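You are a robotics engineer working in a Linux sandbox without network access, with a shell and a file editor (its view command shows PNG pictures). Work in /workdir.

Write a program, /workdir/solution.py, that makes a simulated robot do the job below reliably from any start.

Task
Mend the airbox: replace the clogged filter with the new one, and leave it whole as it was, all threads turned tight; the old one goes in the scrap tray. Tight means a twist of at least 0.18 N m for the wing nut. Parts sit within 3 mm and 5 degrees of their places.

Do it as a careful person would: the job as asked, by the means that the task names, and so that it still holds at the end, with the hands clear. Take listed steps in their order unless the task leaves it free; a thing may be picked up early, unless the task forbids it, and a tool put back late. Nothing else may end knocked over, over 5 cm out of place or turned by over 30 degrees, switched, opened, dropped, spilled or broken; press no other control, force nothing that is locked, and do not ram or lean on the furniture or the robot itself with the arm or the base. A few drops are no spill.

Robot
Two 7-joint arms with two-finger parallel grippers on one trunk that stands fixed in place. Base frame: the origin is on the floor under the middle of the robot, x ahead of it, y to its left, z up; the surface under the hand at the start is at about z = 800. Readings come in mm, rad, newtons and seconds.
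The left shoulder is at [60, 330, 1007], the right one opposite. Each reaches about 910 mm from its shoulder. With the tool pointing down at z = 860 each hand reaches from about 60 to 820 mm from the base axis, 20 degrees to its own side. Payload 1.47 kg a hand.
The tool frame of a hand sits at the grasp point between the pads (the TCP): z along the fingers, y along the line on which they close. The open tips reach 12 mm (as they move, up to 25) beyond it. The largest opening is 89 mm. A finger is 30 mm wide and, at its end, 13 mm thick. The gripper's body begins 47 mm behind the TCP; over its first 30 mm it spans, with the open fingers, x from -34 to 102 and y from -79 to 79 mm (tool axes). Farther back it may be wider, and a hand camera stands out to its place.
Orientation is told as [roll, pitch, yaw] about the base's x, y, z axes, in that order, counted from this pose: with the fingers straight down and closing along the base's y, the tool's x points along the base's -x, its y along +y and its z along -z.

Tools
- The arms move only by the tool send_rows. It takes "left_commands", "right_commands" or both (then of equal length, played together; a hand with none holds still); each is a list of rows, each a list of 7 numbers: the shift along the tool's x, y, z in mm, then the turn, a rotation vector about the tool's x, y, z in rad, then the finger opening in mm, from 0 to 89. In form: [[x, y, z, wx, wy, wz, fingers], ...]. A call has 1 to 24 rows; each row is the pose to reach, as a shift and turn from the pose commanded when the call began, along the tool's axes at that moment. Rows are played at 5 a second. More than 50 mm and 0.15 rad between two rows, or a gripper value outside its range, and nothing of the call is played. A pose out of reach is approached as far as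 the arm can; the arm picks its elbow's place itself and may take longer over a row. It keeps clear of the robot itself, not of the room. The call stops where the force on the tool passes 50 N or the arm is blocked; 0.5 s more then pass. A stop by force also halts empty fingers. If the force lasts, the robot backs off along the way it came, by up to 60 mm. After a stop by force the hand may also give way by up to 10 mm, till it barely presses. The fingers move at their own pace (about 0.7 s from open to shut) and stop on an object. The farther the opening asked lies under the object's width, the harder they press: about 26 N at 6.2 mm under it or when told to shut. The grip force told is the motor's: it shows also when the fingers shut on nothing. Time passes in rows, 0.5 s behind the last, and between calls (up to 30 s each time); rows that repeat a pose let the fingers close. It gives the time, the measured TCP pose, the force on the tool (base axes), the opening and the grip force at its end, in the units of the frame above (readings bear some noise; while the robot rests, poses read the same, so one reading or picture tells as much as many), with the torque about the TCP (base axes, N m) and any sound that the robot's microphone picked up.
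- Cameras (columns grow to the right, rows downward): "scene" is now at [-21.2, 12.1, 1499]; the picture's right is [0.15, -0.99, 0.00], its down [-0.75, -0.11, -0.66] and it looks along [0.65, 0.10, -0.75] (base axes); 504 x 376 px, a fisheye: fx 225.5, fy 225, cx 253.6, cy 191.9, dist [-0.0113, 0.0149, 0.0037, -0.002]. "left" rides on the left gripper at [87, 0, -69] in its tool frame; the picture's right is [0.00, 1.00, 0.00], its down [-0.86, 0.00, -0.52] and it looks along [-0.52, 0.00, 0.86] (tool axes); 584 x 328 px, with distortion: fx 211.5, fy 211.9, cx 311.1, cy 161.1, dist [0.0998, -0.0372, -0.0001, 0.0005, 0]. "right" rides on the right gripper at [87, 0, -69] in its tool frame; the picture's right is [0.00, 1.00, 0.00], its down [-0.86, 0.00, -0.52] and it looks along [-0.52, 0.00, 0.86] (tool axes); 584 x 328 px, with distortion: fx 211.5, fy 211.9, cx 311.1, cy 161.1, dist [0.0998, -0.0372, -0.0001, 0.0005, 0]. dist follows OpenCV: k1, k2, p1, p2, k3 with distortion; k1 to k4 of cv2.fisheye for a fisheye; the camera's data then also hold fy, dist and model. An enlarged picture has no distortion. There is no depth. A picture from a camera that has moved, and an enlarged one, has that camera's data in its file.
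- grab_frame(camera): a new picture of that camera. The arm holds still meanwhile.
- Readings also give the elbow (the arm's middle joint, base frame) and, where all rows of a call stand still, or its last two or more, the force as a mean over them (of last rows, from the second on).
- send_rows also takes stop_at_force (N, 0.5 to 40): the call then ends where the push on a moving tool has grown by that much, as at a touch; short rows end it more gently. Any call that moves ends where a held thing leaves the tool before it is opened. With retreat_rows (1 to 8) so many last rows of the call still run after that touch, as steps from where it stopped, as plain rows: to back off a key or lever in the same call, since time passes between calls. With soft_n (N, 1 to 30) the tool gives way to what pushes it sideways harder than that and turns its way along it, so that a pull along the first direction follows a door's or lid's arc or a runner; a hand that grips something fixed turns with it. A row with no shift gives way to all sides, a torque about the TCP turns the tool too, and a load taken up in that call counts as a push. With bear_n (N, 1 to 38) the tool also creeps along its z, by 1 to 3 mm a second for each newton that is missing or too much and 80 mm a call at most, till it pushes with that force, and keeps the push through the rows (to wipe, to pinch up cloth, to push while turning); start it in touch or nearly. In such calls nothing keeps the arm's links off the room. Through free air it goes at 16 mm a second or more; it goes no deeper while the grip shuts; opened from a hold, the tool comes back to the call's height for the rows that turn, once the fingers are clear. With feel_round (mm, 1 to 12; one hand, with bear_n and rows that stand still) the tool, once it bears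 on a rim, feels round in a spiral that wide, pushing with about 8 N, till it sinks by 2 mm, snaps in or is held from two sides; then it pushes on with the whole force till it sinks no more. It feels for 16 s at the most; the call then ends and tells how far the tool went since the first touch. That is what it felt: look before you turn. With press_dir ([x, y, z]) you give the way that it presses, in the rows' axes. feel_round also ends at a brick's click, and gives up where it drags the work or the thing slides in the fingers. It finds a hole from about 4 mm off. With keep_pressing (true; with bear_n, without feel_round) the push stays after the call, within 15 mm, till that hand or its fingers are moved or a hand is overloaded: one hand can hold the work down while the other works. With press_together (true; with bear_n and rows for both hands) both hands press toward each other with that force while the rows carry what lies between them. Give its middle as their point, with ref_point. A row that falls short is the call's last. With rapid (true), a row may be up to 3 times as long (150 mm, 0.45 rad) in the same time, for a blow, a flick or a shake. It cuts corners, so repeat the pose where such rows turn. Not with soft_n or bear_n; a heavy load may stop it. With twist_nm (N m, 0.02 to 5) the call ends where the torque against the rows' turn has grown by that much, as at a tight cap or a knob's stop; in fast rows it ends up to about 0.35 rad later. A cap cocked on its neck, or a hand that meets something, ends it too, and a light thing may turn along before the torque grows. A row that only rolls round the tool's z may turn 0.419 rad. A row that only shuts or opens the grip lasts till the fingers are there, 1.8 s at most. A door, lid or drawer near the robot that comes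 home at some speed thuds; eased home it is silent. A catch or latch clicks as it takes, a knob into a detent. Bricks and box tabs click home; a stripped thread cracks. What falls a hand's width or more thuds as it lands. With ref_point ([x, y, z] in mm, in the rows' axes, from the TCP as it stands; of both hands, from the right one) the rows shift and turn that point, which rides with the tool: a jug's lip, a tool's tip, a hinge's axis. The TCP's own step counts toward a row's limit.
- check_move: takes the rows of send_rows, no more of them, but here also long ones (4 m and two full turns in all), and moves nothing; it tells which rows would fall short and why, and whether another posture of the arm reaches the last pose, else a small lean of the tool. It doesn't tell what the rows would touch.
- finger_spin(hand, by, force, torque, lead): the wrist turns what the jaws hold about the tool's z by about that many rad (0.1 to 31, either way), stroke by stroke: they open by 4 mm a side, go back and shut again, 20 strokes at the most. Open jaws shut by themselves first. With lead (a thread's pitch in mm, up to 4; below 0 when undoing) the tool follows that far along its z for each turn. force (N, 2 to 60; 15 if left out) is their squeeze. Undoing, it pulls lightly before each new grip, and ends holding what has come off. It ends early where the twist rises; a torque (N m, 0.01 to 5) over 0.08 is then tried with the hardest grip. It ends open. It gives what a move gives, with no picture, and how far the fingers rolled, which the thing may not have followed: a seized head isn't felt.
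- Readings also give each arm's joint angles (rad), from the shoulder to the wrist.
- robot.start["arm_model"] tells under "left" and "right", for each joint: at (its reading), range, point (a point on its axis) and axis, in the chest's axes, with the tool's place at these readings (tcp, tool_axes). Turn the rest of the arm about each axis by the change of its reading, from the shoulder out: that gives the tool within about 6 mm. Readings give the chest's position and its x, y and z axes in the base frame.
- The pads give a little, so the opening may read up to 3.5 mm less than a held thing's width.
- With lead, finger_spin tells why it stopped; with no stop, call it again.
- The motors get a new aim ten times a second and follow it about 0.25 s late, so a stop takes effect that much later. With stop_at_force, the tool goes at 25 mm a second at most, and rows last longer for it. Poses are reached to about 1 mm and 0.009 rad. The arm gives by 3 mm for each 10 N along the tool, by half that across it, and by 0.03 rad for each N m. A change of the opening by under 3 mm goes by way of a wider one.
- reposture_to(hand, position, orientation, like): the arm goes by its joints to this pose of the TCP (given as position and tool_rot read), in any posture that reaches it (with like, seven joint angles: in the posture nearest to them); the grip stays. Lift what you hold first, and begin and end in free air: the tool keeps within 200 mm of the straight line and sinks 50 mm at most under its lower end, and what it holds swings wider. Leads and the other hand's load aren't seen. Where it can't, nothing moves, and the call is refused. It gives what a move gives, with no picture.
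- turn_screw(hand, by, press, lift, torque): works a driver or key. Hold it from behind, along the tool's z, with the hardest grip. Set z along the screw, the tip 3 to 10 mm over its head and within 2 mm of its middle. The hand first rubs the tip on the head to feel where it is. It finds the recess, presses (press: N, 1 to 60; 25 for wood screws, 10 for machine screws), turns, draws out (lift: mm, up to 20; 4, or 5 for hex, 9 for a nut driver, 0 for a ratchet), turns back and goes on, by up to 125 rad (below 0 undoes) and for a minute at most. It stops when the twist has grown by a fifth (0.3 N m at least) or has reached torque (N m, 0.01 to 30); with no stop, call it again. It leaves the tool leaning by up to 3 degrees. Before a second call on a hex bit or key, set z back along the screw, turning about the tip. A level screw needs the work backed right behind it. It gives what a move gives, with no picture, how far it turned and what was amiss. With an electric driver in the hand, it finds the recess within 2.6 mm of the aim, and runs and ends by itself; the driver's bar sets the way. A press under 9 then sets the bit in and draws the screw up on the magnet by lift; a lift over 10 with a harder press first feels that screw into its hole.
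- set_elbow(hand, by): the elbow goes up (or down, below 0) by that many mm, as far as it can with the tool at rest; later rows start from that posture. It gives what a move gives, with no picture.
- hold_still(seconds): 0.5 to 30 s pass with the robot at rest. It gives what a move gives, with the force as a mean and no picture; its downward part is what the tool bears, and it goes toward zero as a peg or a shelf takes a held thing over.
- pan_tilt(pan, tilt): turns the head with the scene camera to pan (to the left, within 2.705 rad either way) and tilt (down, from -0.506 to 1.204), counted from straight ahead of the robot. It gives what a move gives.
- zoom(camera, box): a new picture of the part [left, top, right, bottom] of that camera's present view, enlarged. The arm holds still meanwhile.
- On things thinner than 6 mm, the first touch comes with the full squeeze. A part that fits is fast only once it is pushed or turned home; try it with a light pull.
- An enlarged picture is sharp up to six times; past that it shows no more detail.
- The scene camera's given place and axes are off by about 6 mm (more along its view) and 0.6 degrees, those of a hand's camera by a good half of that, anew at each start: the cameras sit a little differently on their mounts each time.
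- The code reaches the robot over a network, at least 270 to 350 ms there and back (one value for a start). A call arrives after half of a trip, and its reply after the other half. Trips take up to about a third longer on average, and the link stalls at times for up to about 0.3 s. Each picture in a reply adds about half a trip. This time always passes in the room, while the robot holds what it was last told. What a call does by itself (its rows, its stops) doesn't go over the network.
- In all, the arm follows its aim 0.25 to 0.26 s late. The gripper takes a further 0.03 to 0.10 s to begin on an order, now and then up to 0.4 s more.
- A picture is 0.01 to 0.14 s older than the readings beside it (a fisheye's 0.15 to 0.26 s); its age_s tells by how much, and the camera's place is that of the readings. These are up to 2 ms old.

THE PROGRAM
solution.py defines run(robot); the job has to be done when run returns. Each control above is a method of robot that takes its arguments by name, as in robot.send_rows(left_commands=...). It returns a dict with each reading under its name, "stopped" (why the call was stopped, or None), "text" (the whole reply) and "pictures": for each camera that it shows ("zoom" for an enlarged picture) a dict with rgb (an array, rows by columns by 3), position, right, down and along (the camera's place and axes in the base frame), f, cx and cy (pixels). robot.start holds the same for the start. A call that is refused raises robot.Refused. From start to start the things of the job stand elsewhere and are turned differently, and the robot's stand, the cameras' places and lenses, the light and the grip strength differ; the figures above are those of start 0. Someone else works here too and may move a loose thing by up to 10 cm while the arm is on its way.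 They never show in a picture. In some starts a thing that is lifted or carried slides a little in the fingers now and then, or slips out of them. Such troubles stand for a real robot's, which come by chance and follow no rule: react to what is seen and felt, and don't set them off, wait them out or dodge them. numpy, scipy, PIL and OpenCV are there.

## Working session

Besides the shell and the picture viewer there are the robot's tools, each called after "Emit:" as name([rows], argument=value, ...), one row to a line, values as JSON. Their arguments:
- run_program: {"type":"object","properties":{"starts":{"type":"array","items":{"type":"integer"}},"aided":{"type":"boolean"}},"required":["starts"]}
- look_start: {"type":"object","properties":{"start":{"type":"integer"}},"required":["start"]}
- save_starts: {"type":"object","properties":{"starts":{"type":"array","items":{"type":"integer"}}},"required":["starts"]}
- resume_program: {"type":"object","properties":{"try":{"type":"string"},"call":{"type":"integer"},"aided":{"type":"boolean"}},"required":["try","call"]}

Start 0 reads:
time_s: 0.0
left_position: [418.4, 271.3, 1121.7]
left_tool_rot: [0.0, 0.001, 0.002]
left_wrist_force: [0.4, -0.6, -0.4]
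left_torque: [-0.01, 0.0, 0.03]
left_opening: 88.9
left_grip_force: 0.0
left_joint angles: [1.532, -0.761, -0.853, 1.92, -0.555, 1.751, -2.41]
left_elbow: [94.9, 508.0, 1242.9]
right_position: [386.2, -67.8, 1193.9]
right_tool_rot: [0.0, 0.0, 0.001]
right_wrist_force: [-0.2, 0.2, -0.6]
right_torque: [-0.03, -0.01, -0.02]
right_opening: 88.8
right_grip_force: 0.1
right_joint angles: [0.604, -0.115, 0.066, 1.506, 0.007, 1.751, -2.471]
right_elbow: [72.9, -317.9, 1303.6]
chest position: [-0.7, 0.5, 1007.6]
chest axes: [[1.0, 0.0, 0.0], [0.0, 1.0, 0.0], [0.0, 0.0, 1.0]]
head pan, tilt: [0.148, 0.855]
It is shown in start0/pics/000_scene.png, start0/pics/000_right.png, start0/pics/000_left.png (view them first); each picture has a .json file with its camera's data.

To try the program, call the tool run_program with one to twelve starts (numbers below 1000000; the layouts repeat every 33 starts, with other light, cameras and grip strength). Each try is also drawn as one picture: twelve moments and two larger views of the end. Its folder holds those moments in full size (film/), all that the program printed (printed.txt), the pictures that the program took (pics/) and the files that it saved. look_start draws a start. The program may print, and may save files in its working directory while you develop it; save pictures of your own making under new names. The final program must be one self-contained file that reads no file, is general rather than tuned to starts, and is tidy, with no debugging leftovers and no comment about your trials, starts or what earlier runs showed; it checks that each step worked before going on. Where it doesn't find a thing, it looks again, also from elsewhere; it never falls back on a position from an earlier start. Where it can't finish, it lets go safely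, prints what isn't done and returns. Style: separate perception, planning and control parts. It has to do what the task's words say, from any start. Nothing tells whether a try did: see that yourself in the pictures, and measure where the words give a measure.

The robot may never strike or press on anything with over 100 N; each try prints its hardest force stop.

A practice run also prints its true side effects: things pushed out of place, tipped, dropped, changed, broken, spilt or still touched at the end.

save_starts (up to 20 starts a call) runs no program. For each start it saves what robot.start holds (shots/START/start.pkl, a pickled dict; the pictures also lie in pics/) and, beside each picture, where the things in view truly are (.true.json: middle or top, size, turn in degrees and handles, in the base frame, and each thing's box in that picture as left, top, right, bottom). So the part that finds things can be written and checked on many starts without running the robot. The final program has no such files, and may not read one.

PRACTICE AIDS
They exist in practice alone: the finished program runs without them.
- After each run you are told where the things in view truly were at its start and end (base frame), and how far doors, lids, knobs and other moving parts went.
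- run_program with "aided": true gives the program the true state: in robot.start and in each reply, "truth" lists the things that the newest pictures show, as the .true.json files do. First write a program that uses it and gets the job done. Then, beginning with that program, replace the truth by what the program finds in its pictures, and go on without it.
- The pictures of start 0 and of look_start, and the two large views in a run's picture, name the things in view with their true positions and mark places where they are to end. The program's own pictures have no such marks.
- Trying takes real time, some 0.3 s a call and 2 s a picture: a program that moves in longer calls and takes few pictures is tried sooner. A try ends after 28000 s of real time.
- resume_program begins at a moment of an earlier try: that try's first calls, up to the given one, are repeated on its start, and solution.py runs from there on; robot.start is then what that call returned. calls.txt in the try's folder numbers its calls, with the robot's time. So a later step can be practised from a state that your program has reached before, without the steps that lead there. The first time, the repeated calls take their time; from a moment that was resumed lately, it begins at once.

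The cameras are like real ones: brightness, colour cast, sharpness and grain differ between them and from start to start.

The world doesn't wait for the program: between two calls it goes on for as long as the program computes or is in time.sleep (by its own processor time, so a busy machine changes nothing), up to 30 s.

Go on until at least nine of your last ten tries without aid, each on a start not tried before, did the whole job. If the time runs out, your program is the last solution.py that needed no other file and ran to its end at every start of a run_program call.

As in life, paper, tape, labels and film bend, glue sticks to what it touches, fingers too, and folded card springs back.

```bash
cd /workdir; ls -laR . | head -50; for f in start0/pics/*.json; do echo $f; cat $f; echo; done; nproc; free -g; python3 -c "import cv2, numpy, scipy; print(cv2.__version__, numpy.__version__, scipy.__version__)"
```

```text
.:
total 16
drwxr-xr-x  4 agent agent 4096 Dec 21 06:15 .
drwxr-xr-x 22 root  root  4096 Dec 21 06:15 ..
drwxr-xr-x  2 agent agent 4096 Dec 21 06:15 pics
drwxr-xr-x  3 agent agent 4096 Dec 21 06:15 start0

./pics:
total 8
drwxr-xr-x 2 agent agent 4096 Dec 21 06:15 .
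drwxr-xr-x 4 agent agent 4096 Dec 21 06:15 ..

./start0:
total 12
drwxr-xr-x 3 agent agent 4096 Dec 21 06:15 .
drwxr-xr-x 4 agent agent 4096 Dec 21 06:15 ..
drwxr-xr-x 2 agent agent 4096 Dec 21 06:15 pics

./start0/pics:
total 768
drwxr-xr-x 2 agent agent   4096 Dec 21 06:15 .
drwxr-xr-x 3 agent agent   4096 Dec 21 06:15 ..
-rw-r--r-- 1 agent agent    273 Jan  1  1970 000_left.json
-rw-r--r-- 1 agent agent 257139 Jan  1  1970 000_left.png
-rw-r--r-- 1 agent agent    272 Jan  1  1970 000_right.json
-rw-r--r-- 1 agent agent 260019 Jan  1  1970 000_right.png
-rw-r--r-- 1 agent agent    271 Jan  1  1970 000_scene.json
-rw-r--r-- 1 agent agent 244232 Jan  1  1970 000_scene.png
start0/pics/000_left.json
{"position": [332.1, 270.6, 1191.1], "right": [0.0003, 1.0, -0.0007], "down": [0.8552, 0.0001, 0.5183], "along": [0.5183, -0.0008, -0.8552], "f": 211.5, "cx": 311.1, "cy": 161.1, "fy": 211.9, "dist": [0.0998, -0.0372, -0.0001, 0.0005, 0], "model": "radial", "age_s": 0.017}
start0/pics/000_right.json
{"position": [299.1, -68.2, 1264.6], "right": [0.0004, 1.0, 0.0027], "down": [0.8552, -0.0018, 0.5184], "along": [0.5184, 0.0022, -0.8552], "f": 211.5, "cx": 311.1, "cy": 161.1, "fy": 211.9, "dist": [0.0998, -0.0372, -0.0001, 0.0005, 0], "model": "radial", "age_s": 0.037}
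start0/pics/000_scene.json
{"position": [-21.2, 12.1, 1499.0], "right": [0.1485, -0.9889, 0.0], "down": [-0.7462, -0.1121, -0.6562], "along": [0.6489, 0.0974, -0.7546], "f": 225.5, "cx": 253.6, "cy": 191.9, "fy": 225.0, "dist": [-0.0113, 0.0149, 0.0037, -0.002], "model": "fisheye", "age_s": 0.197}
2
               total        used        free      shared  buff/cache   available
Mem:               3           0           3           0           0           3
Swap:              0           0           0
4.12.0 2.3.5 1.16.1
```

View /workdir/start0/pics/000_scene.png

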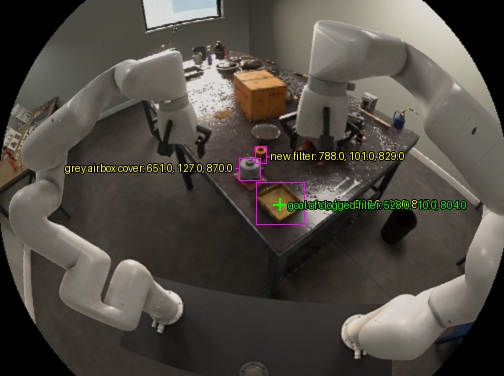

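View /workdir/start0/pics/000_right.png

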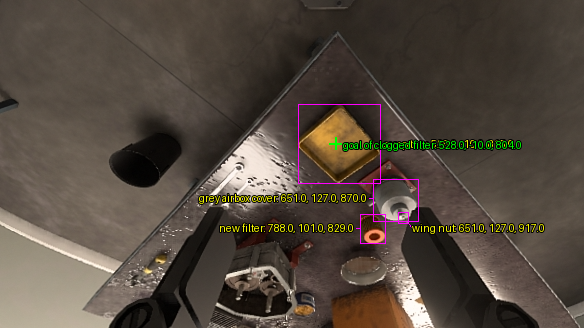

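View /workdir/start0/pics/000_left.png

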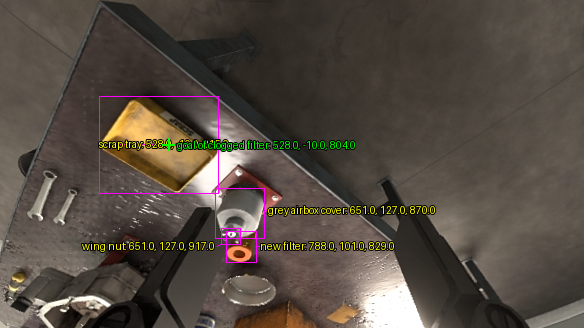

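Emit:
save_starts(starts=[0,1,2,3,4,5,6,7,8,9,10,11,12,13,14,15,16,17,18,19])

```text
shots/0: start.pkl, pics/000_scene.true.json, pics/000_right.true.json, pics/000_left.true.json
shots/1: start.pkl, pics/000_scene.true.json, pics/000_right.true.json, pics/000_left.true.json
shots/2: start.pkl, pics/000_scene.true.json, pics/000_right.true.json, pics/000_left.true.json
shots/3: start.pkl, pics/000_scene.true.json, pics/000_right.true.json, pics/000_left.true.json
shots/4: start.pkl, pics/000_scene.true.json, pics/000_right.true.json, pics/000_left.true.json
shots/5: start.pkl, pics/000_scene.true.json, pics/000_right.true.json, pics/000_left.true.json
shots/6: start.pkl, pics/000_scene.true.json, pics/000_right.true.json, pics/000_left.true.json
shots/7: start.pkl, pics/000_scene.true.json, pics/000_right.true.json, pics/000_left.true.json
shots/8: start.pkl, pics/000_scene.true.json, pics/000_right.true.json, pics/000_left.true.json
shots/9: start.pkl, pics/000_scene.true.json, pics/000_right.true.json, pics/000_left.true.json
shots/10: start.pkl, pics/000_scene.true.json, pics/000_right.true.json, pics/000_left.true.json
shots/11: start.pkl, pics/000_scene.true.json, pics/000_right.true.json, pics/000_left.true.json
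shots/12: start.pkl, pics/000_scene.true.json, pics/000_right.true.json, pics/000_left.true.json
shots/13: start.pkl, pics/000_scene.true.json, pics/000_right.true.json, pics/000_left.true.json
shots/14: start.pkl, pics/000_scene.true.json, pics/000_right.true.json, pics/000_left.true.json
shots/15: start.pkl, pics/000_scene.true.json, pics/000_right.true.json, pics/000_left.true.json
shots/16: start.pkl, pics/000_scene.true.json, pics/000_right.true.json, pics/000_left.true.json
shots/17: start.pkl, pics/000_scene.true.json, pics/000_right.true.json, pics/000_left.true.json
shots/18: start.pkl, pics/000_scene.true.json, pics/000_right.true.json, pics/000_left.true.json
shots/19: start.pkl, pics/000_scene.true.json, pics/000_right.true.json, pics/000_left.true.json
```

Emit:
look_start(start=1)

```text
time_s: 0.0
left_position: [367.2, 135.1, 1196.3]
left_tool_rot: [0.002, 0.0, -0.001]
left_wrist_force: [0.4, 0.1, -0.5]
left_torque: [0.0, 0.0, 0.0]
left_opening: 89.0
left_grip_force: 0.0
left_joint angles: [1.23, -0.342, -0.49, 1.665, -0.162, 1.78, -2.41]
left_elbow: [64.4, 388.4, 1299.2]
right_position: [360.3, -152.8, 1189.7]
right_tool_rot: [0.001, -0.001, -0.001]
right_wrist_force: [-0.1, 0.3, -0.4]
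right_torque: [-0.01, 0.01, 0.0]
right_opening: 88.7
right_grip_force: 0.1
right_joint angles: [1.073, -0.387, -0.384, 1.742, -0.145, 1.759, -2.454]
right_elbow: [43.3, -398.1, 1298.1]
chest position: [0.5, 0.5, 1006.0]
chest axes: [[1.0, 0.0002, 0.0], [-0.0002, 1.0, 0.0], [0.0, 0.0, 1.0]]
head pan, tilt: [-0.072, 0.934]
pictures: runs/002_start1/pics/000_scene.png, runs/002_start1/pics/000_right.png, runs/002_start1/pics/000_left.png
```

Emit:
save_starts(starts=[20,21,22,23,24,25,26,27,28,29,30,31,32])

```text
shots/20: start.pkl, pics/000_scene.true.json, pics/000_right.true.json, pics/000_left.true.json
shots/21: start.pkl, pics/000_scene.true.json, pics/000_right.true.json, pics/000_left.true.json
shots/22: start.pkl, pics/000_scene.true.json, pics/000_right.true.json, pics/000_left.true.json
shots/23: start.pkl, pics/000_scene.true.json, pics/000_right.true.json, pics/000_left.true.json
shots/24: start.pkl, pics/000_scene.true.json, pics/000_right.true.json, pics/000_left.true.json
shots/25: start.pkl, pics/000_scene.true.json, pics/000_right.true.json, pics/000_left.true.json
shots/26: start.pkl, pics/000_scene.true.json, pics/000_right.true.json, pics/000_left.true.json
shots/27: start.pkl, pics/000_scene.true.json, pics/000_right.true.json, pics/000_left.true.json
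shots/28: start.pkl, pics/000_scene.true.json, pics/000_right.true.json, pics/000_left.true.json
shots/29: start.pkl, pics/000_scene.true.json, pics/000_right.true.json, pics/000_left.true.json
shots/30: start.pkl, pics/000_scene.true.json, pics/000_right.true.json, pics/000_left.true.json
shots/31: start.pkl, pics/000_scene.true.json, pics/000_right.true.json, pics/000_left.true.json
shots/32: start.pkl, pics/000_scene.true.json, pics/000_right.true.json, pics/000_left.true.json
```

```bash
cd /workdir; ls shots/0 shots/0/pics; cat shots/0/pics/*.true.json; python3 -c "
import pickle
d=pickle.load(open('shots/0/start.pkl','rb'))
for k,v in d.items():
    if k=='pictures':
        for c,p in v.items():
            print(c,{a:(b if a!='rgb' else b.shape) for a,b in p.items()})
    else: print(k,repr(v))
"
```

```text
shots/0:
pics
start.pkl

shots/0/pics:
000_left.json
000_left.png
000_left.true.json
000_right.json
000_right.png
000_right.true.json
000_scene.json
000_scene.png
000_scene.true.json
{"time_s": 0.0, "things": [{"name": "new filter", "centre": [788.0, 101.0, 829.0], "size": [56.0, 56.0, 58.0], "yaw": -101.0, "tilt": 0, "foot_top_z": [800.0, 858.0], "box": [226, 231, 256, 262]}, {"name": "grey airbox cover", "centre": [651.0, 127.0, 870.0], "size": [84.0, 84.0, 77.0], "yaw": -135.0, "tilt": 0, "foot_top_z": [831.0, 908.0], "box": [215, 188, 264, 238]}, {"name": "wing nut", "centre": [651.0, 127.0, 917.0], "size": [37.0, 15.0, 18.0], "yaw": -135.0, "tilt": 0, "foot_top_z": [908.0, 926.0], "box": [221, 228, 240, 244]}, {"name": "scrap tray", "top": [528.0, -10.0, 804.0], "size": [138.0, 118.0], "yaw": -137.0}, {"name": "scrap tray", "centre": [528.0, -10.0, 815.0], "size": [150.0, 130.0, 30.0], "yaw": -137.0, "tilt": 0, "foot_top_z": [800.0, 830.0], "box": [99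, 96, 218, 193]}]}{"time_s": 0.0, "things": [{"name": "new filter", "centre": [788.0, 101.0, 829.0], "size": [56.0, 56.0, 58.0], "yaw": -101.0, "tilt": 0, "foot_top_z": [800.0, 858.0], "box": [360, 214, 385, 243]}, {"name": "grey airbox cover", "centre": [651.0, 127.0, 870.0], "size": [84.0, 84.0, 77.0], "yaw": -135.0, "tilt": 0, "foot_top_z": [831.0, 908.0], "box": [373, 179, 418, 221]}, {"name": "wing nut", "centre": [651.0, 127.0, 917.0], "size": [37.0, 15.0, 18.0], "yaw": -135.0, "tilt": 0, "foot_top_z": [908.0, 926.0], "box": [398, 212, 408, 223]}, {"name": "scrap tray", "top": [528.0, -10.0, 804.0], "size": [138.0, 118.0], "yaw": -137.0}, {"name": "scrap tray", "centre": [528.0, -10.0, 815.0], "size": [150.0, 130.0, 30.0], "yaw": -137.0, "tilt": 0, "foot_top_z": [800.0, 830.0], "box": [298, 104, 380, 183]}]}{"time_s": 0.0, "things": [{"name": "new filter", "centre": [788.0, 101.0, 829.0], "size": [56.0, 56.0, 58.0], "yaw": -101.0, "tilt": 0, "foot_top_z": [800.0, 858.0], "box": [255, 146, 266, 163]}, {"name": "grey airbox cover", "centre": [651.0, 127.0, 870.0], "size": [84.0, 84.0, 77.0], "yaw": -135.0, "tilt": 0, "foot_top_z": [831.0, 908.0], "box": [239, 158, 260, 180]}, {"name": "wing nut", "centre": [651.0, 127.0, 917.0], "size": [37.0, 15.0, 18.0], "yaw": -135.0, "tilt": 0, "foot_top_z": [908.0, 926.0]}, {"name": "scrap tray", "top": [528.0, -10.0, 804.0], "size": [138.0, 118.0], "yaw": -137.0}, {"name": "scrap tray", "centre": [528.0, -10.0, 815.0], "size": [150.0, 130.0, 30.0], "yaw": -137.0, "tilt": 0, "foot_top_z": [800.0, 830.0], "box": [256, 182, 304, 224]}]}stopped None
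text 'time_s: 0.0\nleft_position: [418.4, 271.3, 1121.7]\nleft_tool_rot: [0.0, 0.001, 0.002]\nleft_wrist_force: [0.4, -0.6, -0.4]\nleft_torque: [-0.01, 0.0, 0.03]\nleft_opening: 88.9\nleft_grip_force: 0.0\nleft_joint angles: [1.532, -0.761, -0.853, 1.92, -0.555, 1.751, -2.41]\nleft_elbow: [94.9, 508.0, 1242.9]\nright_position: [386.2, -67.8, 1193.9]\nright_tool_rot: [0.0, 0.0, 0.001]\nright_wrist_force: [-0.2, 0.2, -0.6]\nright_torque: [-0.03, -0.01, -0.02]\nright_opening: 88.8\nright_grip_force: 0.1\nright_joint angles: [0.604, -0.115, 0.066, 1.506, 0.007, 1.751, -2.471]\nright_elbow: [72.9, -317.9, 1303.6]\nchest position: [-0.7, 0.5, 1007.6]\nchest axes: [[1.0, 0.0, 0.0], [0.0, 1.0, 0.0], [0.0, 0.0, 1.0]]\nhead pan, tilt: [0.148, 0.855]'
time_s 0.0
left_position [418.4, 271.3, 1121.7]
left_tool_rot [0.0, 0.001, 0.002]
left_wrist_force [0.4, -0.6, -0.4]
left_torque [-0.01, 0.0, 0.03]
left_opening 88.9
left_grip_force 0.0
left_joint angles [1.532, -0.761, -0.853, 1.92, -0.555, 1.751, -2.41]
left_elbow [94.9, 508.0, 1242.9]
right_position [386.2, -67.8, 1193.9]
right_tool_rot [0.0, 0.0, 0.001]
right_wrist_force [-0.2, 0.2, -0.6]
right_torque [-0.03, -0.01, -0.02]
right_opening 88.8
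right_grip_force 0.1
right_joint angles [0.604, -0.115, 0.066, 1.506, 0.007, 1.751, -2.471]
right_elbow [72.9, -317.9, 1303.6]
chest position [-0.7, 0.5, 1007.6]
chest axes [[1.0, 0.0, 0.0], [0.0, 1.0, 0.0], [0.0, 0.0, 1.0]]
head pan, tilt [0.148, 0.855]
scene {'position': array([ -21.2,   12.1, 1499. ]), 'right': array([ 0.1485, -0.9889,  0.    ]), 'down': array([-0.7462, -0.1121, -0.6562]), 'along': array([ 0.6489,  0.0974, -0.7546]), 'f': 225.5, 'cx': 253.6, 'cy': 191.9, 'fy': 225.0, 'dist': array([-0.0113,  0.0149,  0.0037, -0.002 ]), 'model': 'fisheye', 'age_s': 0.197, 'rgb': (376, 504, 3)}
right {'position': array([ 299.1,  -68.2, 1264.6]), 'right': array([4.0e-04, 1.0e+00, 2.7e-03]), 'down': array([ 0.8552, -0.0018,  0.5184]), 'along': array([ 0.5184,  0.0022, -0.8552]), 'f': 211.5, 'cx': 311.1, 'cy': 161.1, 'fy': 211.9, 'dist': array([ 0.0998, -0.0372, -0.0001,  0.0005,  0.    ]), 'model': 'radial', 'age_s': 0.037, 'rgb': (328, 584, 3)}
left {'position': array([ 332.1,  270.6, 1191.1]), 'right': array([ 3.e-04,  1.e+00, -7.e-04]), 'down': array([8.552e-01, 1.000e-04, 5.183e-01]), 'along': array([ 5.183e-01, -8.000e-04, -8.552e-01]), 'f': 211.5, 'cx': 311.1, 'cy': 161.1, 'fy': 211.9, 'dist': array([ 0.0998, -0.0372, -0.0001,  0.0005,  0.    ]), 'model': 'radial', 'age_s': 0.017, 'rgb': (328, 584, 3)}
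```

```bash
cd /workdir; cat > tab.py <<'E'
import json,glob,pickle
for s in range(33):
    th={}
    for c in ['scene','left','right']:
        for t in json.load(open(f'shots/{s}/pics/000_{c}.true.json'))['things']:
            if 'centre' in t: th.setdefault(t['name'],t)
    d=pickle.load(open(f'shots/{s}/start.pkl','rb'))
    print(s,d['left_position'],d['right_position'],d['head pan, tilt'], d['chest position'])
    for n,t in th.items(): print('    ',n,t['centre'],t['size'],t['yaw'],t['foot_top_z'])
E
python3 tab.py; python3 -c "
import pickle
d=pickle.load(open('shots/0/start.pkl','rb'))
print(d.keys())"
```

```text
0 [418.4, 271.3, 1121.7] [386.2, -67.8, 1193.9] [0.148, 0.855] [-0.7, 0.5, 1007.6]
     new filter [788.0, 101.0, 829.0] [56.0, 56.0, 58.0] -101.0 [800.0, 858.0]
     grey airbox cover [651.0, 127.0, 870.0] [84.0, 84.0, 77.0] -135.0 [831.0, 908.0]
     wing nut [651.0, 127.0, 917.0] [37.0, 15.0, 18.0] -135.0 [908.0, 926.0]
     scrap tray [528.0, -10.0, 815.0] [150.0, 130.0, 30.0] -137.0 [800.0, 830.0]
1 [367.2, 135.1, 1196.3] [360.3, -152.8, 1189.7] [-0.072, 0.934] [0.5, 0.5, 1006.0]
     new filter [598.0, 169.0, 829.0] [56.0, 56.0, 58.0] 163.0 [800.0, 858.0]
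     grey airbox cover [544.0, 21.0, 870.0] [84.0, 84.0, 77.0] -135.0 [831.0, 908.0]
     wing nut [544.0, 21.0, 917.0] [37.0, 15.0, 18.0] -135.0 [908.0, 926.0]
     scrap tray [407.0, -161.0, 815.0] [150.0, 130.0, 30.0] -170.0 [800.0, 830.0]
2 [343.7, 187.5, 1126.5] [375.7, -113.3, 1175.3] [-0.115, 0.93] [0.8, 0.3, 1006.7]
     new filter [705.0, 102.0, 829.0] [56.0, 56.0, 58.0] -152.0 [800.0, 858.0]
     grey airbox cover [544.0, 21.0, 870.0] [84.0, 84.0, 77.0] -135.0 [831.0, 908.0]
     wing nut [544.0, 21.0, 917.0] [37.0, 15.0, 18.0] -135.0 [908.0, 926.0]
     scrap tray [406.0, -138.0, 815.0] [150.0, 130.0, 30.0] -166.0 [800.0, 830.0]
3 [391.1, 249.3, 1104.9] [366.6, -138.4, 1164.6] [0.033, 0.853] [0.5, -0.0, 1007.2]
     new filter [743.0, 217.0, 829.0] [56.0, 56.0, 58.0] -37.0 [800.0, 858.0]
     grey airbox cover [615.0, 92.0, 870.0] [84.0, 84.0, 77.0] -135.0 [831.0, 908.0]
     wing nut [615.0, 92.0, 917.0] [37.0, 15.0, 18.0] -135.0 [908.0, 926.0]
     scrap tray [517.0, -102.0, 815.0] [150.0, 130.0, 30.0] -156.0 [800.0, 830.0]
4 [355.3, 457.2, 1129.7] [315.8, 53.8, 1202.6] [0.73, 0.682] [0.2, -1.2, 1005.8]
     new filter [622.0, 446.0, 829.0] [56.0, 56.0, 58.0] -112.0 [800.0, 858.0]
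     grey airbox cover [520.0, 350.0, 870.0] [84.0, 84.0, 77.0] -90.0 [831.0, 908.0]
     wing nut [520.0, 350.0, 917.0] [37.0, 15.0, 18.0] -90.0 [908.0, 926.0]
5 [295.2, 446.5, 1199.9] [315.4, 54.6, 1155.3] [0.503, 0.923] [0.1, 0.4, 1006.9]
     new filter [386.0, 476.0, 829.0] [56.0, 56.0, 58.0] 58.0 [800.0, 858.0]
     grey airbox cover [370.0, 350.0, 870.0] [84.0, 84.0, 77.0] -90.0 [831.0, 908.0]
     wing nut [370.0, 350.0, 917.0] [37.0, 15.0, 18.0] -90.0 [908.0, 926.0]
     scrap tray [431.0, 198.0, 815.0] [150.0, 130.0, 30.0] -75.0 [800.0, 830.0]
6 [329.3, 210.6, 1134.6] [370.3, -128.0, 1130.5] [0.456, 0.546] [0.0, -0.5, 1007.3]
     new filter [880.0, 203.0, 829.0] [56.0, 56.0, 58.0] 177.0 [800.0, 858.0]
     grey airbox cover [651.0, 127.0, 870.0] [84.0, 84.0, 77.0] -135.0 [831.0, 908.0]
     wing nut [651.0, 127.0, 917.0] [37.0, 15.0, 18.0] -135.0 [908.0, 926.0]
     scrap tray [496.0, -27.0, 815.0] [150.0, 130.0, 30.0] -121.0 [800.0, 830.0]
7 [399.7, 501.7, 1112.1] [391.0, 35.6, 1080.3] [0.89, 0.648] [-0.6, 0.0, 1006.9]
     new filter [583.0, 507.0, 829.0] [56.0, 56.0, 58.0] 106.0 [800.0, 858.0]
     grey airbox cover [470.0, 450.0, 870.0] [84.0, 84.0, 77.0] -90.0 [831.0, 908.0]
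     wing nut [470.0, 450.0, 917.0] [37.0, 15.0, 18.0] -90.0 [908.0, 926.0]
     scrap tray [451.0, 257.0, 815.0] [150.0, 130.0, 30.0] -110.0 [800.0, 830.0]
8 [346.4, 181.0, 1148.7] [372.4, -115.7, 1173.3] [-0.192, 0.944] [-0.1, -1.1, 1007.8]
     new filter [712.0, 155.0, 829.0] [56.0, 56.0, 58.0] -95.0 [800.0, 858.0]
     grey airbox cover [580.0, 57.0, 870.0] [84.0, 84.0, 77.0] -135.0 [831.0, 908.0]
     wing nut [580.0, 57.0, 917.0] [37.0, 15.0, 18.0] -135.0 [908.0, 926.0]
     scrap tray [470.0, -119.0, 815.0] [150.0, 130.0, 30.0] -121.0 [800.0, 830.0]
9 [314.0, 235.2, 1195.3] [387.5, -59.8, 1176.8] [0.091, 0.829] [-0.4, 0.9, 1008.1]
     new filter [734.0, 241.0, 829.0] [56.0, 56.0, 58.0] 56.0 [800.0, 858.0]
     grey airbox cover [651.0, 127.0, 870.0] [84.0, 84.0, 77.0] -135.0 [831.0, 908.0]
     wing nut [651.0, 127.0, 917.0] [37.0, 15.0, 18.0] -135.0 [908.0, 926.0]
     scrap tray [556.0, -42.0, 815.0] [150.0, 130.0, 30.0] -100.0 [800.0, 830.0]
10 [353.1, 168.3, 1193.7] [378.8, -103.6, 1175.3] [-0.038, 0.871] [0.5, 0.5, 1007.8]
     new filter [632.0, 166.0, 829.0] [56.0, 56.0, 58.0] 62.0 [800.0, 858.0]
     grey airbox cover [580.0, 57.0, 870.0] [84.0, 84.0, 77.0] -135.0 [831.0, 908.0]
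     wing nut [580.0, 57.0, 917.0] [37.0, 15.0, 18.0] -135.0 [908.0, 926.0]
     scrap tray [527.0, -116.0, 815.0] [150.0, 130.0, 30.0] -123.0 [800.0, 830.0]
11 [334.6, 204.7, 1140.0] [383.5, -76.8, 1121.9] [-0.007, 0.878] [0.1, -0.4, 1007.4]
     new filter [684.0, 217.0, 829.0] [56.0, 56.0, 58.0] -62.0 [800.0, 858.0]
     grey airbox cover [615.0, 92.0, 870.0] [84.0, 84.0, 77.0] -135.0 [831.0, 908.0]
     wing nut [615.0, 92.0, 917.0] [37.0, 15.0, 18.0] -135.0 [908.0, 926.0]
     scrap tray [527.0, -69.0, 815.0] [150.0, 130.0, 30.0] -152.0 [800.0, 830.0]
12 [416.9, 462.3, 1108.2] [388.8, 52.0, 1115.6] [1.014, 1.201] [-0.7, -0.1, 1006.9]
     new filter [572.0, 433.0, 829.0] [56.0, 56.0, 58.0] 90.0 [800.0, 858.0]
     grey airbox cover [370.0, 350.0, 870.0] [84.0, 84.0, 77.0] -90.0 [831.0, 908.0]
     wing nut [370.0, 350.0, 917.0] [37.0, 15.0, 18.0] -90.0 [908.0, 926.0]
     scrap tray [388.0, 156.0, 815.0] [150.0, 130.0, 30.0] -112.0 [800.0, 830.0]
     bolt dish [620.0, 555.0, 821.0] [150.0, 146.0, 42.0] -90.0 [800.0, 842.0]
     cover bolt [745.0, 357.0, 938.0] [12.0, 11.0, 31.0] -90.0 [923.0, 954.0]
     spanner [680.0, 40.0, 804.0] [184.0, 32.0, 10.0] 2.0 [798.0, 810.0]
dict_keys(['stopped', 'text', 'time_s', 'left_position', 'left_tool_rot', 'left_wrist_force', 'left_torque', 'left_opening', 'left_grip_force', 'left_joint angles', 'left_elbow', 'right_position', 'right_tool_rot', 'right_wrist_force', 'right_torque', 'right_opening', 'right_grip_force', 'right_joint angles', 'right_elbow', 'chest position', 'chest axes', 'head pan, tilt', 'pictures'])Traceback (most recent call last):
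  File "/workdir/tab.py", line 9, in <module>
    for n,t in th.items(): print('    ',n,t['centre'],t['size'],t['yaw'],t['foot_top_z'])
                                                      ~^^^^^^^^
KeyError: 'size'
```

```bash
cd /workdir; mkdir -p v; cat > mont.py <<'E'
import cv2,numpy as np,sys,pickle
def mont(ims,cols,out):
    h=max(i.shape[0] for i in ims); w=max(i.shape[1] for i in ims)
    rows=(len(ims)+cols-1)//cols
    M=np.zeros((rows*h,cols*w,3),np.uint8)
    for k,i in enumerate(ims):
        M[(k//cols)*h:(k//cols)*h+i.shape[0],(k%cols)*w:(k%cols)*w+i.shape[1]]=i
    cv2.imwrite(out,M)
if __name__=='__main__':
  for a in (0,12,24):
    ims=[]
    for s in range(a,min(a+12,33)):
        d=pickle.load(open(f'shots/{s}/start.pkl','rb'))
        im=d['pictures']['scene']['rgb'][:,:,::-1].copy()
        im=cv2.resize(im[60:280,130:380],None,fx=2,fy=2,interpolation=cv2.INTER_CUBIC)
        cv2.putText(im,str(s),(5,20),0,0.7,(0,255,0),2)
        ims.append(im)
    mont(ims,4,f'v/scene{a}.png')
E
python3 mont.py
```

```text
(no output)
```

```bash
cd /workdir; cat shots/12/pics/000_scene.true.json; echo; cat shots/12/pics/000_left.true.json; echo;  sed -i "s/print('    ',n,t\['centre'\],t\['size'\],t\['yaw'\],t\['foot_top_z'\])/print('    ',n,t['centre'],t.get('size'),t.get('yaw'),t.get('foot_top_z'))/" tab.py; python3 tab.py | sed -n '58,400p' | grep -v 'wing nut'
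```

```text
{"time_s": 0.0, "things": [{"name": "new filter", "centre": [572.0, 433.0, 829.0], "size": [56.0, 56.0, 58.0], "yaw": 90.0, "tilt": 0, "foot_top_z": [800.0, 858.0], "box": [325, 89, 344, 110]}, {"name": "grey airbox cover", "centre": [370.0, 350.0, 870.0], "size": [84.0, 84.0, 77.0], "yaw": -90.0, "tilt": 0, "foot_top_z": [831.0, 908.0], "box": [300, 111, 327, 140]}, {"name": "wing nut", "centre": [370.0, 350.0, 917.0], "size": [37.0, 15.0, 18.0], "yaw": -90.0, "tilt": 0, "foot_top_z": [908.0, 926.0]}, {"name": "scrap tray", "top": [388.0, 156.0, 804.0], "size": [138.0, 118.0], "yaw": -112.0}, {"name": "scrap tray", "centre": [388.0, 156.0, 815.0], "size": [150.0, 130.0, 30.0], "yaw": -112.0, "tilt": 0, "foot_top_z": [800.0, 830.0], "box": [324, 148, 370, 194]}, {"name": "bolt dish", "centre": [620.0, 555.0, 821.0], "size": [150.0, 146.0, 42.0], "yaw": -90.0, "tilt": 0, "foot_top_z": [800.0, 842.0], "box": [306, 66, 341, 92]}, {"name": "cover bolt", "centre": [745.0, 357.0, 938.0], "size": [12.0, 11.0, 31.0], "yaw": -90.0, "tilt": 0, "foot_top_z": [923.0, 954.0]}, {"name": "cover bolt", "centre": [740.0, 220.0, 938.0], "size": [12.0, 11.0, 31.0], "yaw": -90.0, "tilt": 0, "foot_top_z": [923.0, 954.0]}, {"name": "spanner", "centre": [680.0, 40.0, 804.0], "size": [184.0, 32.0, 10.0], "yaw": 2.0, "tilt": 1, "foot_top_z": [798.0, 810.0], "handles": [[681.0, 39.0, 804.0]], "box": [395, 150, 419, 176]}, {"name": "spanner", "centre": [680.0, 85.0, 803.0], "size": [141.0, 23.0, 7.0], "yaw": 2.0, "tilt": 1, "foot_top_z": [799.0, 808.0], "handles": [[681.0, 85.0, 803.0]], "box": [391, 145, 411, 164]}, {"name": "gear selector star", "centre": [762.0, 260.0, 913.0], "handles": [[762.0, 260.0, 915.0]], "moves": "turns", "axis": [0.0, 0.0, 1.0], "pivot": [762.0, 260.0, 901.0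], "now": 0.0, "shut_open": [0.0, 216.0], "box": [390, 96, 401, 106]}]}
{"time_s": 0.0, "things": [{"name": "new filter", "centre": [572.0, 433.0, 829.0], "size": [56.0, 56.0, 58.0], "yaw": 90.0, "tilt": 0, "foot_top_z": [800.0, 858.0], "box": [283, 156, 313, 197]}, {"name": "grey airbox cover", "centre": [370.0, 350.0, 870.0], "size": [84.0, 84.0, 77.0], "yaw": -90.0, "tilt": 0, "foot_top_z": [831.0, 908.0], "box": [185, 25, 266, 102]}, {"name": "wing nut", "centre": [370.0, 350.0, 917.0], "size": [37.0, 15.0, 18.0], "yaw": -90.0, "tilt": 0, "foot_top_z": [908.0, 926.0], "box": [192, 62, 230, 80]}, {"name": "scrap tray", "top": [388.0, 156.0, 804.0], "size": [138.0, 118.0], "yaw": -112.0}, {"name": "scrap tray", "centre": [388.0, 156.0, 815.0], "size": [150.0, 130.0, 30.0], "yaw": -112.0, "tilt": 0, "foot_top_z": [800.0, 830.0], "box": [31, 0, 172, 128]}, {"name": "bolt dish", "centre": [620.0, 555.0, 821.0], "size": [150.0, 146.0, 42.0], "yaw": -90.0, "tilt": 0, "foot_top_z": [800.0, 842.0], "box": [322, 165, 399, 226]}, {"name": "cover bolt", "centre": [745.0, 357.0, 938.0], "size": [12.0, 11.0, 31.0], "yaw": -90.0, "tilt": 0, "foot_top_z": [923.0, 954.0], "box": [253, 279, 261, 295]}, {"name": "cover bolt", "centre": [740.0, 220.0, 938.0], "size": [12.0, 11.0, 31.0], "yaw": -90.0, "tilt": 0, "foot_top_z": [923.0, 954.0]}, {"name": "spanner", "centre": [680.0, 40.0, 804.0], "size": [184.0, 32.0, 10.0], "yaw": 2.0, "tilt": 1, "foot_top_z": [798.0, 810.0], "handles": [[681.0, 39.0, 804.0]], "box": [95, 175, 149, 240]}, {"name": "spanner", "centre": [680.0, 85.0, 803.0], "size": [141.0, 23.0, 7.0], "yaw": 2.0, "tilt": 1, "foot_top_z": [799.0, 808.0], "handles": [[681.0, 85.0, 803.0]], "box": [126, 183, 163, 232]}, {"name": "gear selector star", "centre": [762.0, 260.0, 913.0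], "handles": [[762.0, 260.0, 915.0]], "moves": "turns", "axis": [0.0, 0.0, 1.0], "pivot": [762.0, 260.0, 901.0], "now": 0.0, "shut_open": [0.0, 216.0]}]}
     scrap tray [527.0, -69.0, 815.0] [150.0, 130.0, 30.0] -152.0 [800.0, 830.0]
12 [416.9, 462.3, 1108.2] [388.8, 52.0, 1115.6] [1.014, 1.201] [-0.7, -0.1, 1006.9]
     new filter [572.0, 433.0, 829.0] [56.0, 56.0, 58.0] 90.0 [800.0, 858.0]
     grey airbox cover [370.0, 350.0, 870.0] [84.0, 84.0, 77.0] -90.0 [831.0, 908.0]
     scrap tray [388.0, 156.0, 815.0] [150.0, 130.0, 30.0] -112.0 [800.0, 830.0]
     bolt dish [620.0, 555.0, 821.0] [150.0, 146.0, 42.0] -90.0 [800.0, 842.0]
     cover bolt [745.0, 357.0, 938.0] [12.0, 11.0, 31.0] -90.0 [923.0, 954.0]
     spanner [680.0, 40.0, 804.0] [184.0, 32.0, 10.0] 2.0 [798.0, 810.0]
     gear selector star [762.0, 260.0, 913.0] None None None
13 [352.8, 168.2, 1150.8] [375.6, -112.4, 1174.1] [-0.091, 0.894] [-0.5, -0.2, 1007.0]
     new filter [804.0, 153.0, 829.0] [56.0, 56.0, 58.0] 140.0 [800.0, 858.0]
     grey airbox cover [615.0, 92.0, 870.0] [84.0, 84.0, 77.0] -135.0 [831.0, 908.0]
     scrap tray [542.0, -126.0, 815.0] [150.0, 130.0, 30.0] -116.0 [800.0, 830.0]
14 [361.4, 152.4, 1163.6] [367.1, -137.9, 1157.6] [-0.412, 0.935] [-0.7, -0.1, 1005.9]
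     new filter [688.0, 103.0, 829.0] [56.0, 56.0, 58.0] -39.0 [800.0, 858.0]
     grey airbox cover [580.0, -14.0, 870.0] [84.0, 84.0, 77.0] -135.0 [831.0, 908.0]
     scrap tray [456.0, -119.0, 815.0] [150.0, 130.0, 30.0] -147.0 [800.0, 830.0]
15 [358.9, 158.1, 1147.2] [334.1, -202.4, 1124.3] [-0.319, 0.969] [-1.4, 0.1, 1006.9]
     new filter [723.0, 7.0, 829.0] [56.0, 56.0, 58.0] 170.0 [800.0, 858.0]
     grey airbox cover [580.0, -14.0, 870.0] [84.0, 84.0, 77.0] -135.0 [831.0, 908.0]
     scrap tray [511.0, -158.0, 815.0] [150.0, 130.0, 30.0] -124.0 [800.0, 830.0]
16 [365.0, 140.1, 1173.0] [328.5, -212.7, 1138.9] [-0.621, 0.571] [-1.0, 0.5, 1006.7]
     new filter [640.0, 24.0, 829.0] [56.0, 56.0, 58.0] 112.0 [800.0, 858.0]
     grey airbox cover [544.0, -49.0, 870.0] [84.0, 84.0, 77.0] -135.0 [831.0, 908.0]
     scrap tray [471.0, -204.0, 815.0] [150.0, 130.0, 30.0] -102.0 [800.0, 830.0]
17 [322.0, 221.1, 1154.5] [379.1, -98.5, 1119.9] [0.021, 0.846] [0.8, -1.3, 1006.5]
     new filter [731.0, 238.0, 829.0] [56.0, 56.0, 58.0] -25.0 [800.0, 858.0]
     grey airbox cover [615.0, 92.0, 870.0] [84.0, 84.0, 77.0] -135.0 [831.0, 908.0]
     scrap tray [527.0, -82.0, 815.0] [150.0, 130.0, 30.0] -108.0 [800.0, 830.0]
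18 [376.0, 268.9, 1127.9] [381.8, -88.4, 1127.2] [-0.024, 1.009] [0.2, 0.9, 1007.0]
     new filter [734.0, 191.0, 829.0] [56.0, 56.0, 58.0] -51.0 [800.0, 858.0]
     grey airbox cover [615.0, 92.0, 870.0] [84.0, 84.0, 77.0] -135.0 [831.0, 908.0]
     scrap tray [463.0, -75.0, 815.0] [150.0, 130.0, 30.0] -135.0 [800.0, 830.0]
19 [354.0, 170.9, 1174.6] [372.8, -118.9, 1109.1] [-0.056, 0.909] [-0.4, -2.0, 1006.8]
     new filter [647.0, 31.0, 829.0] [56.0, 56.0, 58.0] -55.0 [800.0, 858.0]
     grey airbox cover [544.0, 92.0, 870.0] [84.0, 84.0, 77.0] -135.0 [831.0, 908.0]
     scrap tray [456.0, -101.0, 815.0] [150.0, 130.0, 30.0] -106.0 [800.0, 830.0]
     cover bolt [714.0, -261.0, 938.0] [12.0, 11.0, 31.0] -135.0 [923.0, 954.0]
     spanner [577.0, -314.0, 803.0] [141.0, 23.0, 7.0] -43.0 [799.0, 808.0]
20 [369.3, 131.3, 1133.9] [344.6, -185.3, 1180.9] [-0.527, 0.653] [-0.3, 0.8, 1006.6]
     new filter [670.0, 140.0, 829.0] [56.0, 56.0, 58.0] 88.0 [800.0, 858.0]
     grey airbox cover [544.0, -49.0, 870.0] [84.0, 84.0, 77.0] -135.0 [831.0, 908.0]
     scrap tray [468.0, -263.0, 815.0] [150.0, 130.0, 30.0] -141.0 [800.0, 830.0]
21 [353.9, 166.3, 1205.4] [340.8, -191.9, 1166.8] [0.194, 0.766] [0.3, -0.9, 1007.3]
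     new filter [670.0, 91.0, 829.0] [56.0, 56.0, 58.0] -14.0 [800.0, 858.0]
     grey airbox cover [544.0, 21.0, 870.0] [84.0, 84.0, 77.0] -135.0 [831.0, 908.0]
     scrap tray [460.0, -187.0, 815.0] [150.0, 130.0, 30.0] -113.0 [800.0, 830.0]
22 [370.8, 122.7, 1105.8] [346.8, -182.7, 1206.5] [-0.527, 0.604] [-0.1, -0.6, 1007.2]
     new filter [706.0, 59.0, 829.0] [56.0, 56.0, 58.0] 8.0 [800.0, 858.0]
     grey airbox cover [651.0, -85.0, 870.0] [84.0, 84.0, 77.0] -135.0 [831.0, 908.0]
23 [378.7, 99.3, 1157.4] [419.0, -264.1, 1118.1] [-0.641, 0.977] [-0.1, -0.8, 1007.5]
     new filter [716.0, -44.0, 829.0] [56.0, 56.0, 58.0] 9.0 [800.0, 858.0]
     grey airbox cover [580.0, -14.0, 870.0] [84.0, 84.0, 77.0] -135.0 [831.0, 908.0]
     scrap tray [505.0, -211.0, 815.0] [150.0, 130.0, 30.0] -120.0 [800.0, 830.0]
     cover bolt [750.0, -367.0, 938.0] [12.0, 11.0, 31.0] -135.0 [923.0, 954.0]
     spanner [612.0, -420.0, 803.0] [141.0, 23.0, 7.0] -43.0 [799.0, 808.0]
     gear selector star [793.0, -355.0, 913.0] None None None
24 [361.8, 150.6, 1108.9] [375.3, -113.4, 1154.1] [-0.049, 0.976] [0.6, -1.1, 1006.9]
     new filter [697.0, 22.0, 829.0] [56.0, 56.0, 58.0] -91.0 [800.0, 858.0]
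     grey airbox cover [615.0, 92.0, 870.0] [84.0, 84.0, 77.0] -135.0 [831.0, 908.0]
     scrap tray [517.0, -91.0, 815.0] [150.0, 130.0, 30.0] -174.0 [800.0, 830.0]
25 [358.8, 156.5, 1205.7] [373.8, -120.3, 1144.8] [0.054, 0.906] [0.2, 0.4, 1007.2]
     new filter [731.0, 86.0, 829.0] [56.0, 56.0, 58.0] 33.0 [800.0, 858.0]
     grey airbox cover [615.0, 21.0, 870.0] [84.0, 84.0, 77.0] -135.0 [831.0, 908.0]
     scrap tray [574.0, -175.0, 815.0] [150.0, 130.0, 30.0] -158.0 [800.0, 830.0]
26 [348.3, 180.0, 1111.5] [369.4, -127.5, 1178.8] [0.126, 0.894] [-0.5, -0.4, 1007.7]
     new filter [784.0, 121.0, 829.0] [56.0, 56.0, 58.0] 129.0 [800.0, 858.0]
     grey airbox cover [615.0, 92.0, 870.0] [84.0, 84.0, 77.0] -135.0 [831.0, 908.0]
     scrap tray [493.0, -78.0, 815.0] [150.0, 130.0, 30.0] -125.0 [800.0, 830.0]
27 [344.1, 354.4, 1147.5] [319.7, 17.1, 1175.2] [0.618, 0.972] [0.7, 0.7, 1007.5]
     new filter [368.0, 519.0, 829.0] [56.0, 56.0, 58.0] 6.0 [800.0, 858.0]
     grey airbox cover [370.0, 350.0, 870.0] [84.0, 84.0, 77.0] -90.0 [831.0, 908.0]
     scrap tray [381.0, 125.0, 815.0] [150.0, 130.0, 30.0] -88.0 [800.0, 830.0]
28 [380.2, 91.0, 1206.3] [330.5, -210.3, 1200.8] [-0.286, 0.737] [-0.1, -0.7, 1006.2]
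     new filter [810.0, 59.0, 829.0] [56.0, 56.0, 58.0] -69.0 [800.0, 858.0]
     grey airbox cover [580.0, -85.0, 870.0] [84.0, 84.0, 77.0] -135.0 [831.0, 908.0]
29 [359.7, 154.5, 1143.2] [351.8, -173.6, 1124.1] [-0.017, 0.846] [0.9, 0.4, 1007.8]
     new filter [719.0, 167.0, 829.0] [56.0, 56.0, 58.0] -43.0 [800.0, 858.0]
     grey airbox cover [580.0, -14.0, 870.0] [84.0, 84.0, 77.0] -135.0 [831.0, 908.0]
     scrap tray [511.0, -184.0, 815.0] [150.0, 130.0, 30.0] -136.0 [800.0, 830.0]
30 [362.0, 150.7, 1194.0] [343.0, -187.6, 1194.1] [-0.103, 0.808] [-0.4, 0.3, 1007.3]
     new filter [735.0, 71.0, 829.0] [56.0, 56.0, 58.0] -134.0 [800.0, 858.0]
     grey airbox cover [615.0, 21.0, 870.0] [84.0, 84.0, 77.0] -135.0 [831.0, 908.0]
31 [369.0, 130.7, 1124.3] [371.9, -121.5, 1110.0] [-0.562, 1.03] [-0.0, 0.6, 1007.2]
     new filter [764.0, 33.0, 829.0] [56.0, 56.0, 58.0] 111.0 [800.0, 858.0]
     grey airbox cover [615.0, 21.0, 870.0] [84.0, 84.0, 77.0] -135.0 [831.0, 908.0]
     scrap tray [425.0, -100.0, 815.0] [150.0, 130.0, 30.0] -133.0 [800.0, 830.0]
32 [371.9, 521.6, 1149.0] [391.1, 10.2, 1139.2] [0.674, 0.894] [-1.1, -0.6, 1007.2]
     new filter [452.0, 553.0, 829.0] [56.0, 56.0, 58.0] 168.0 [800.0, 858.0]
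     grey airbox cover [370.0, 350.0, 870.0] [84.0, 84.0, 77.0] -90.0 [831.0, 908.0]
     scrap tray [440.0, 173.0, 815.0] [150.0, 130.0, 30.0] -103.0 [800.0, 830.0]
     bolt dish [620.0, 555.0, 821.0] [150.0, 146.0, 42.0] -90.0 [800.0, 842.0]
     spanner [680.0, 40.0, 804.0] [184.0, 32.0, 10.0] 2.0 [798.0, 810.0]
```

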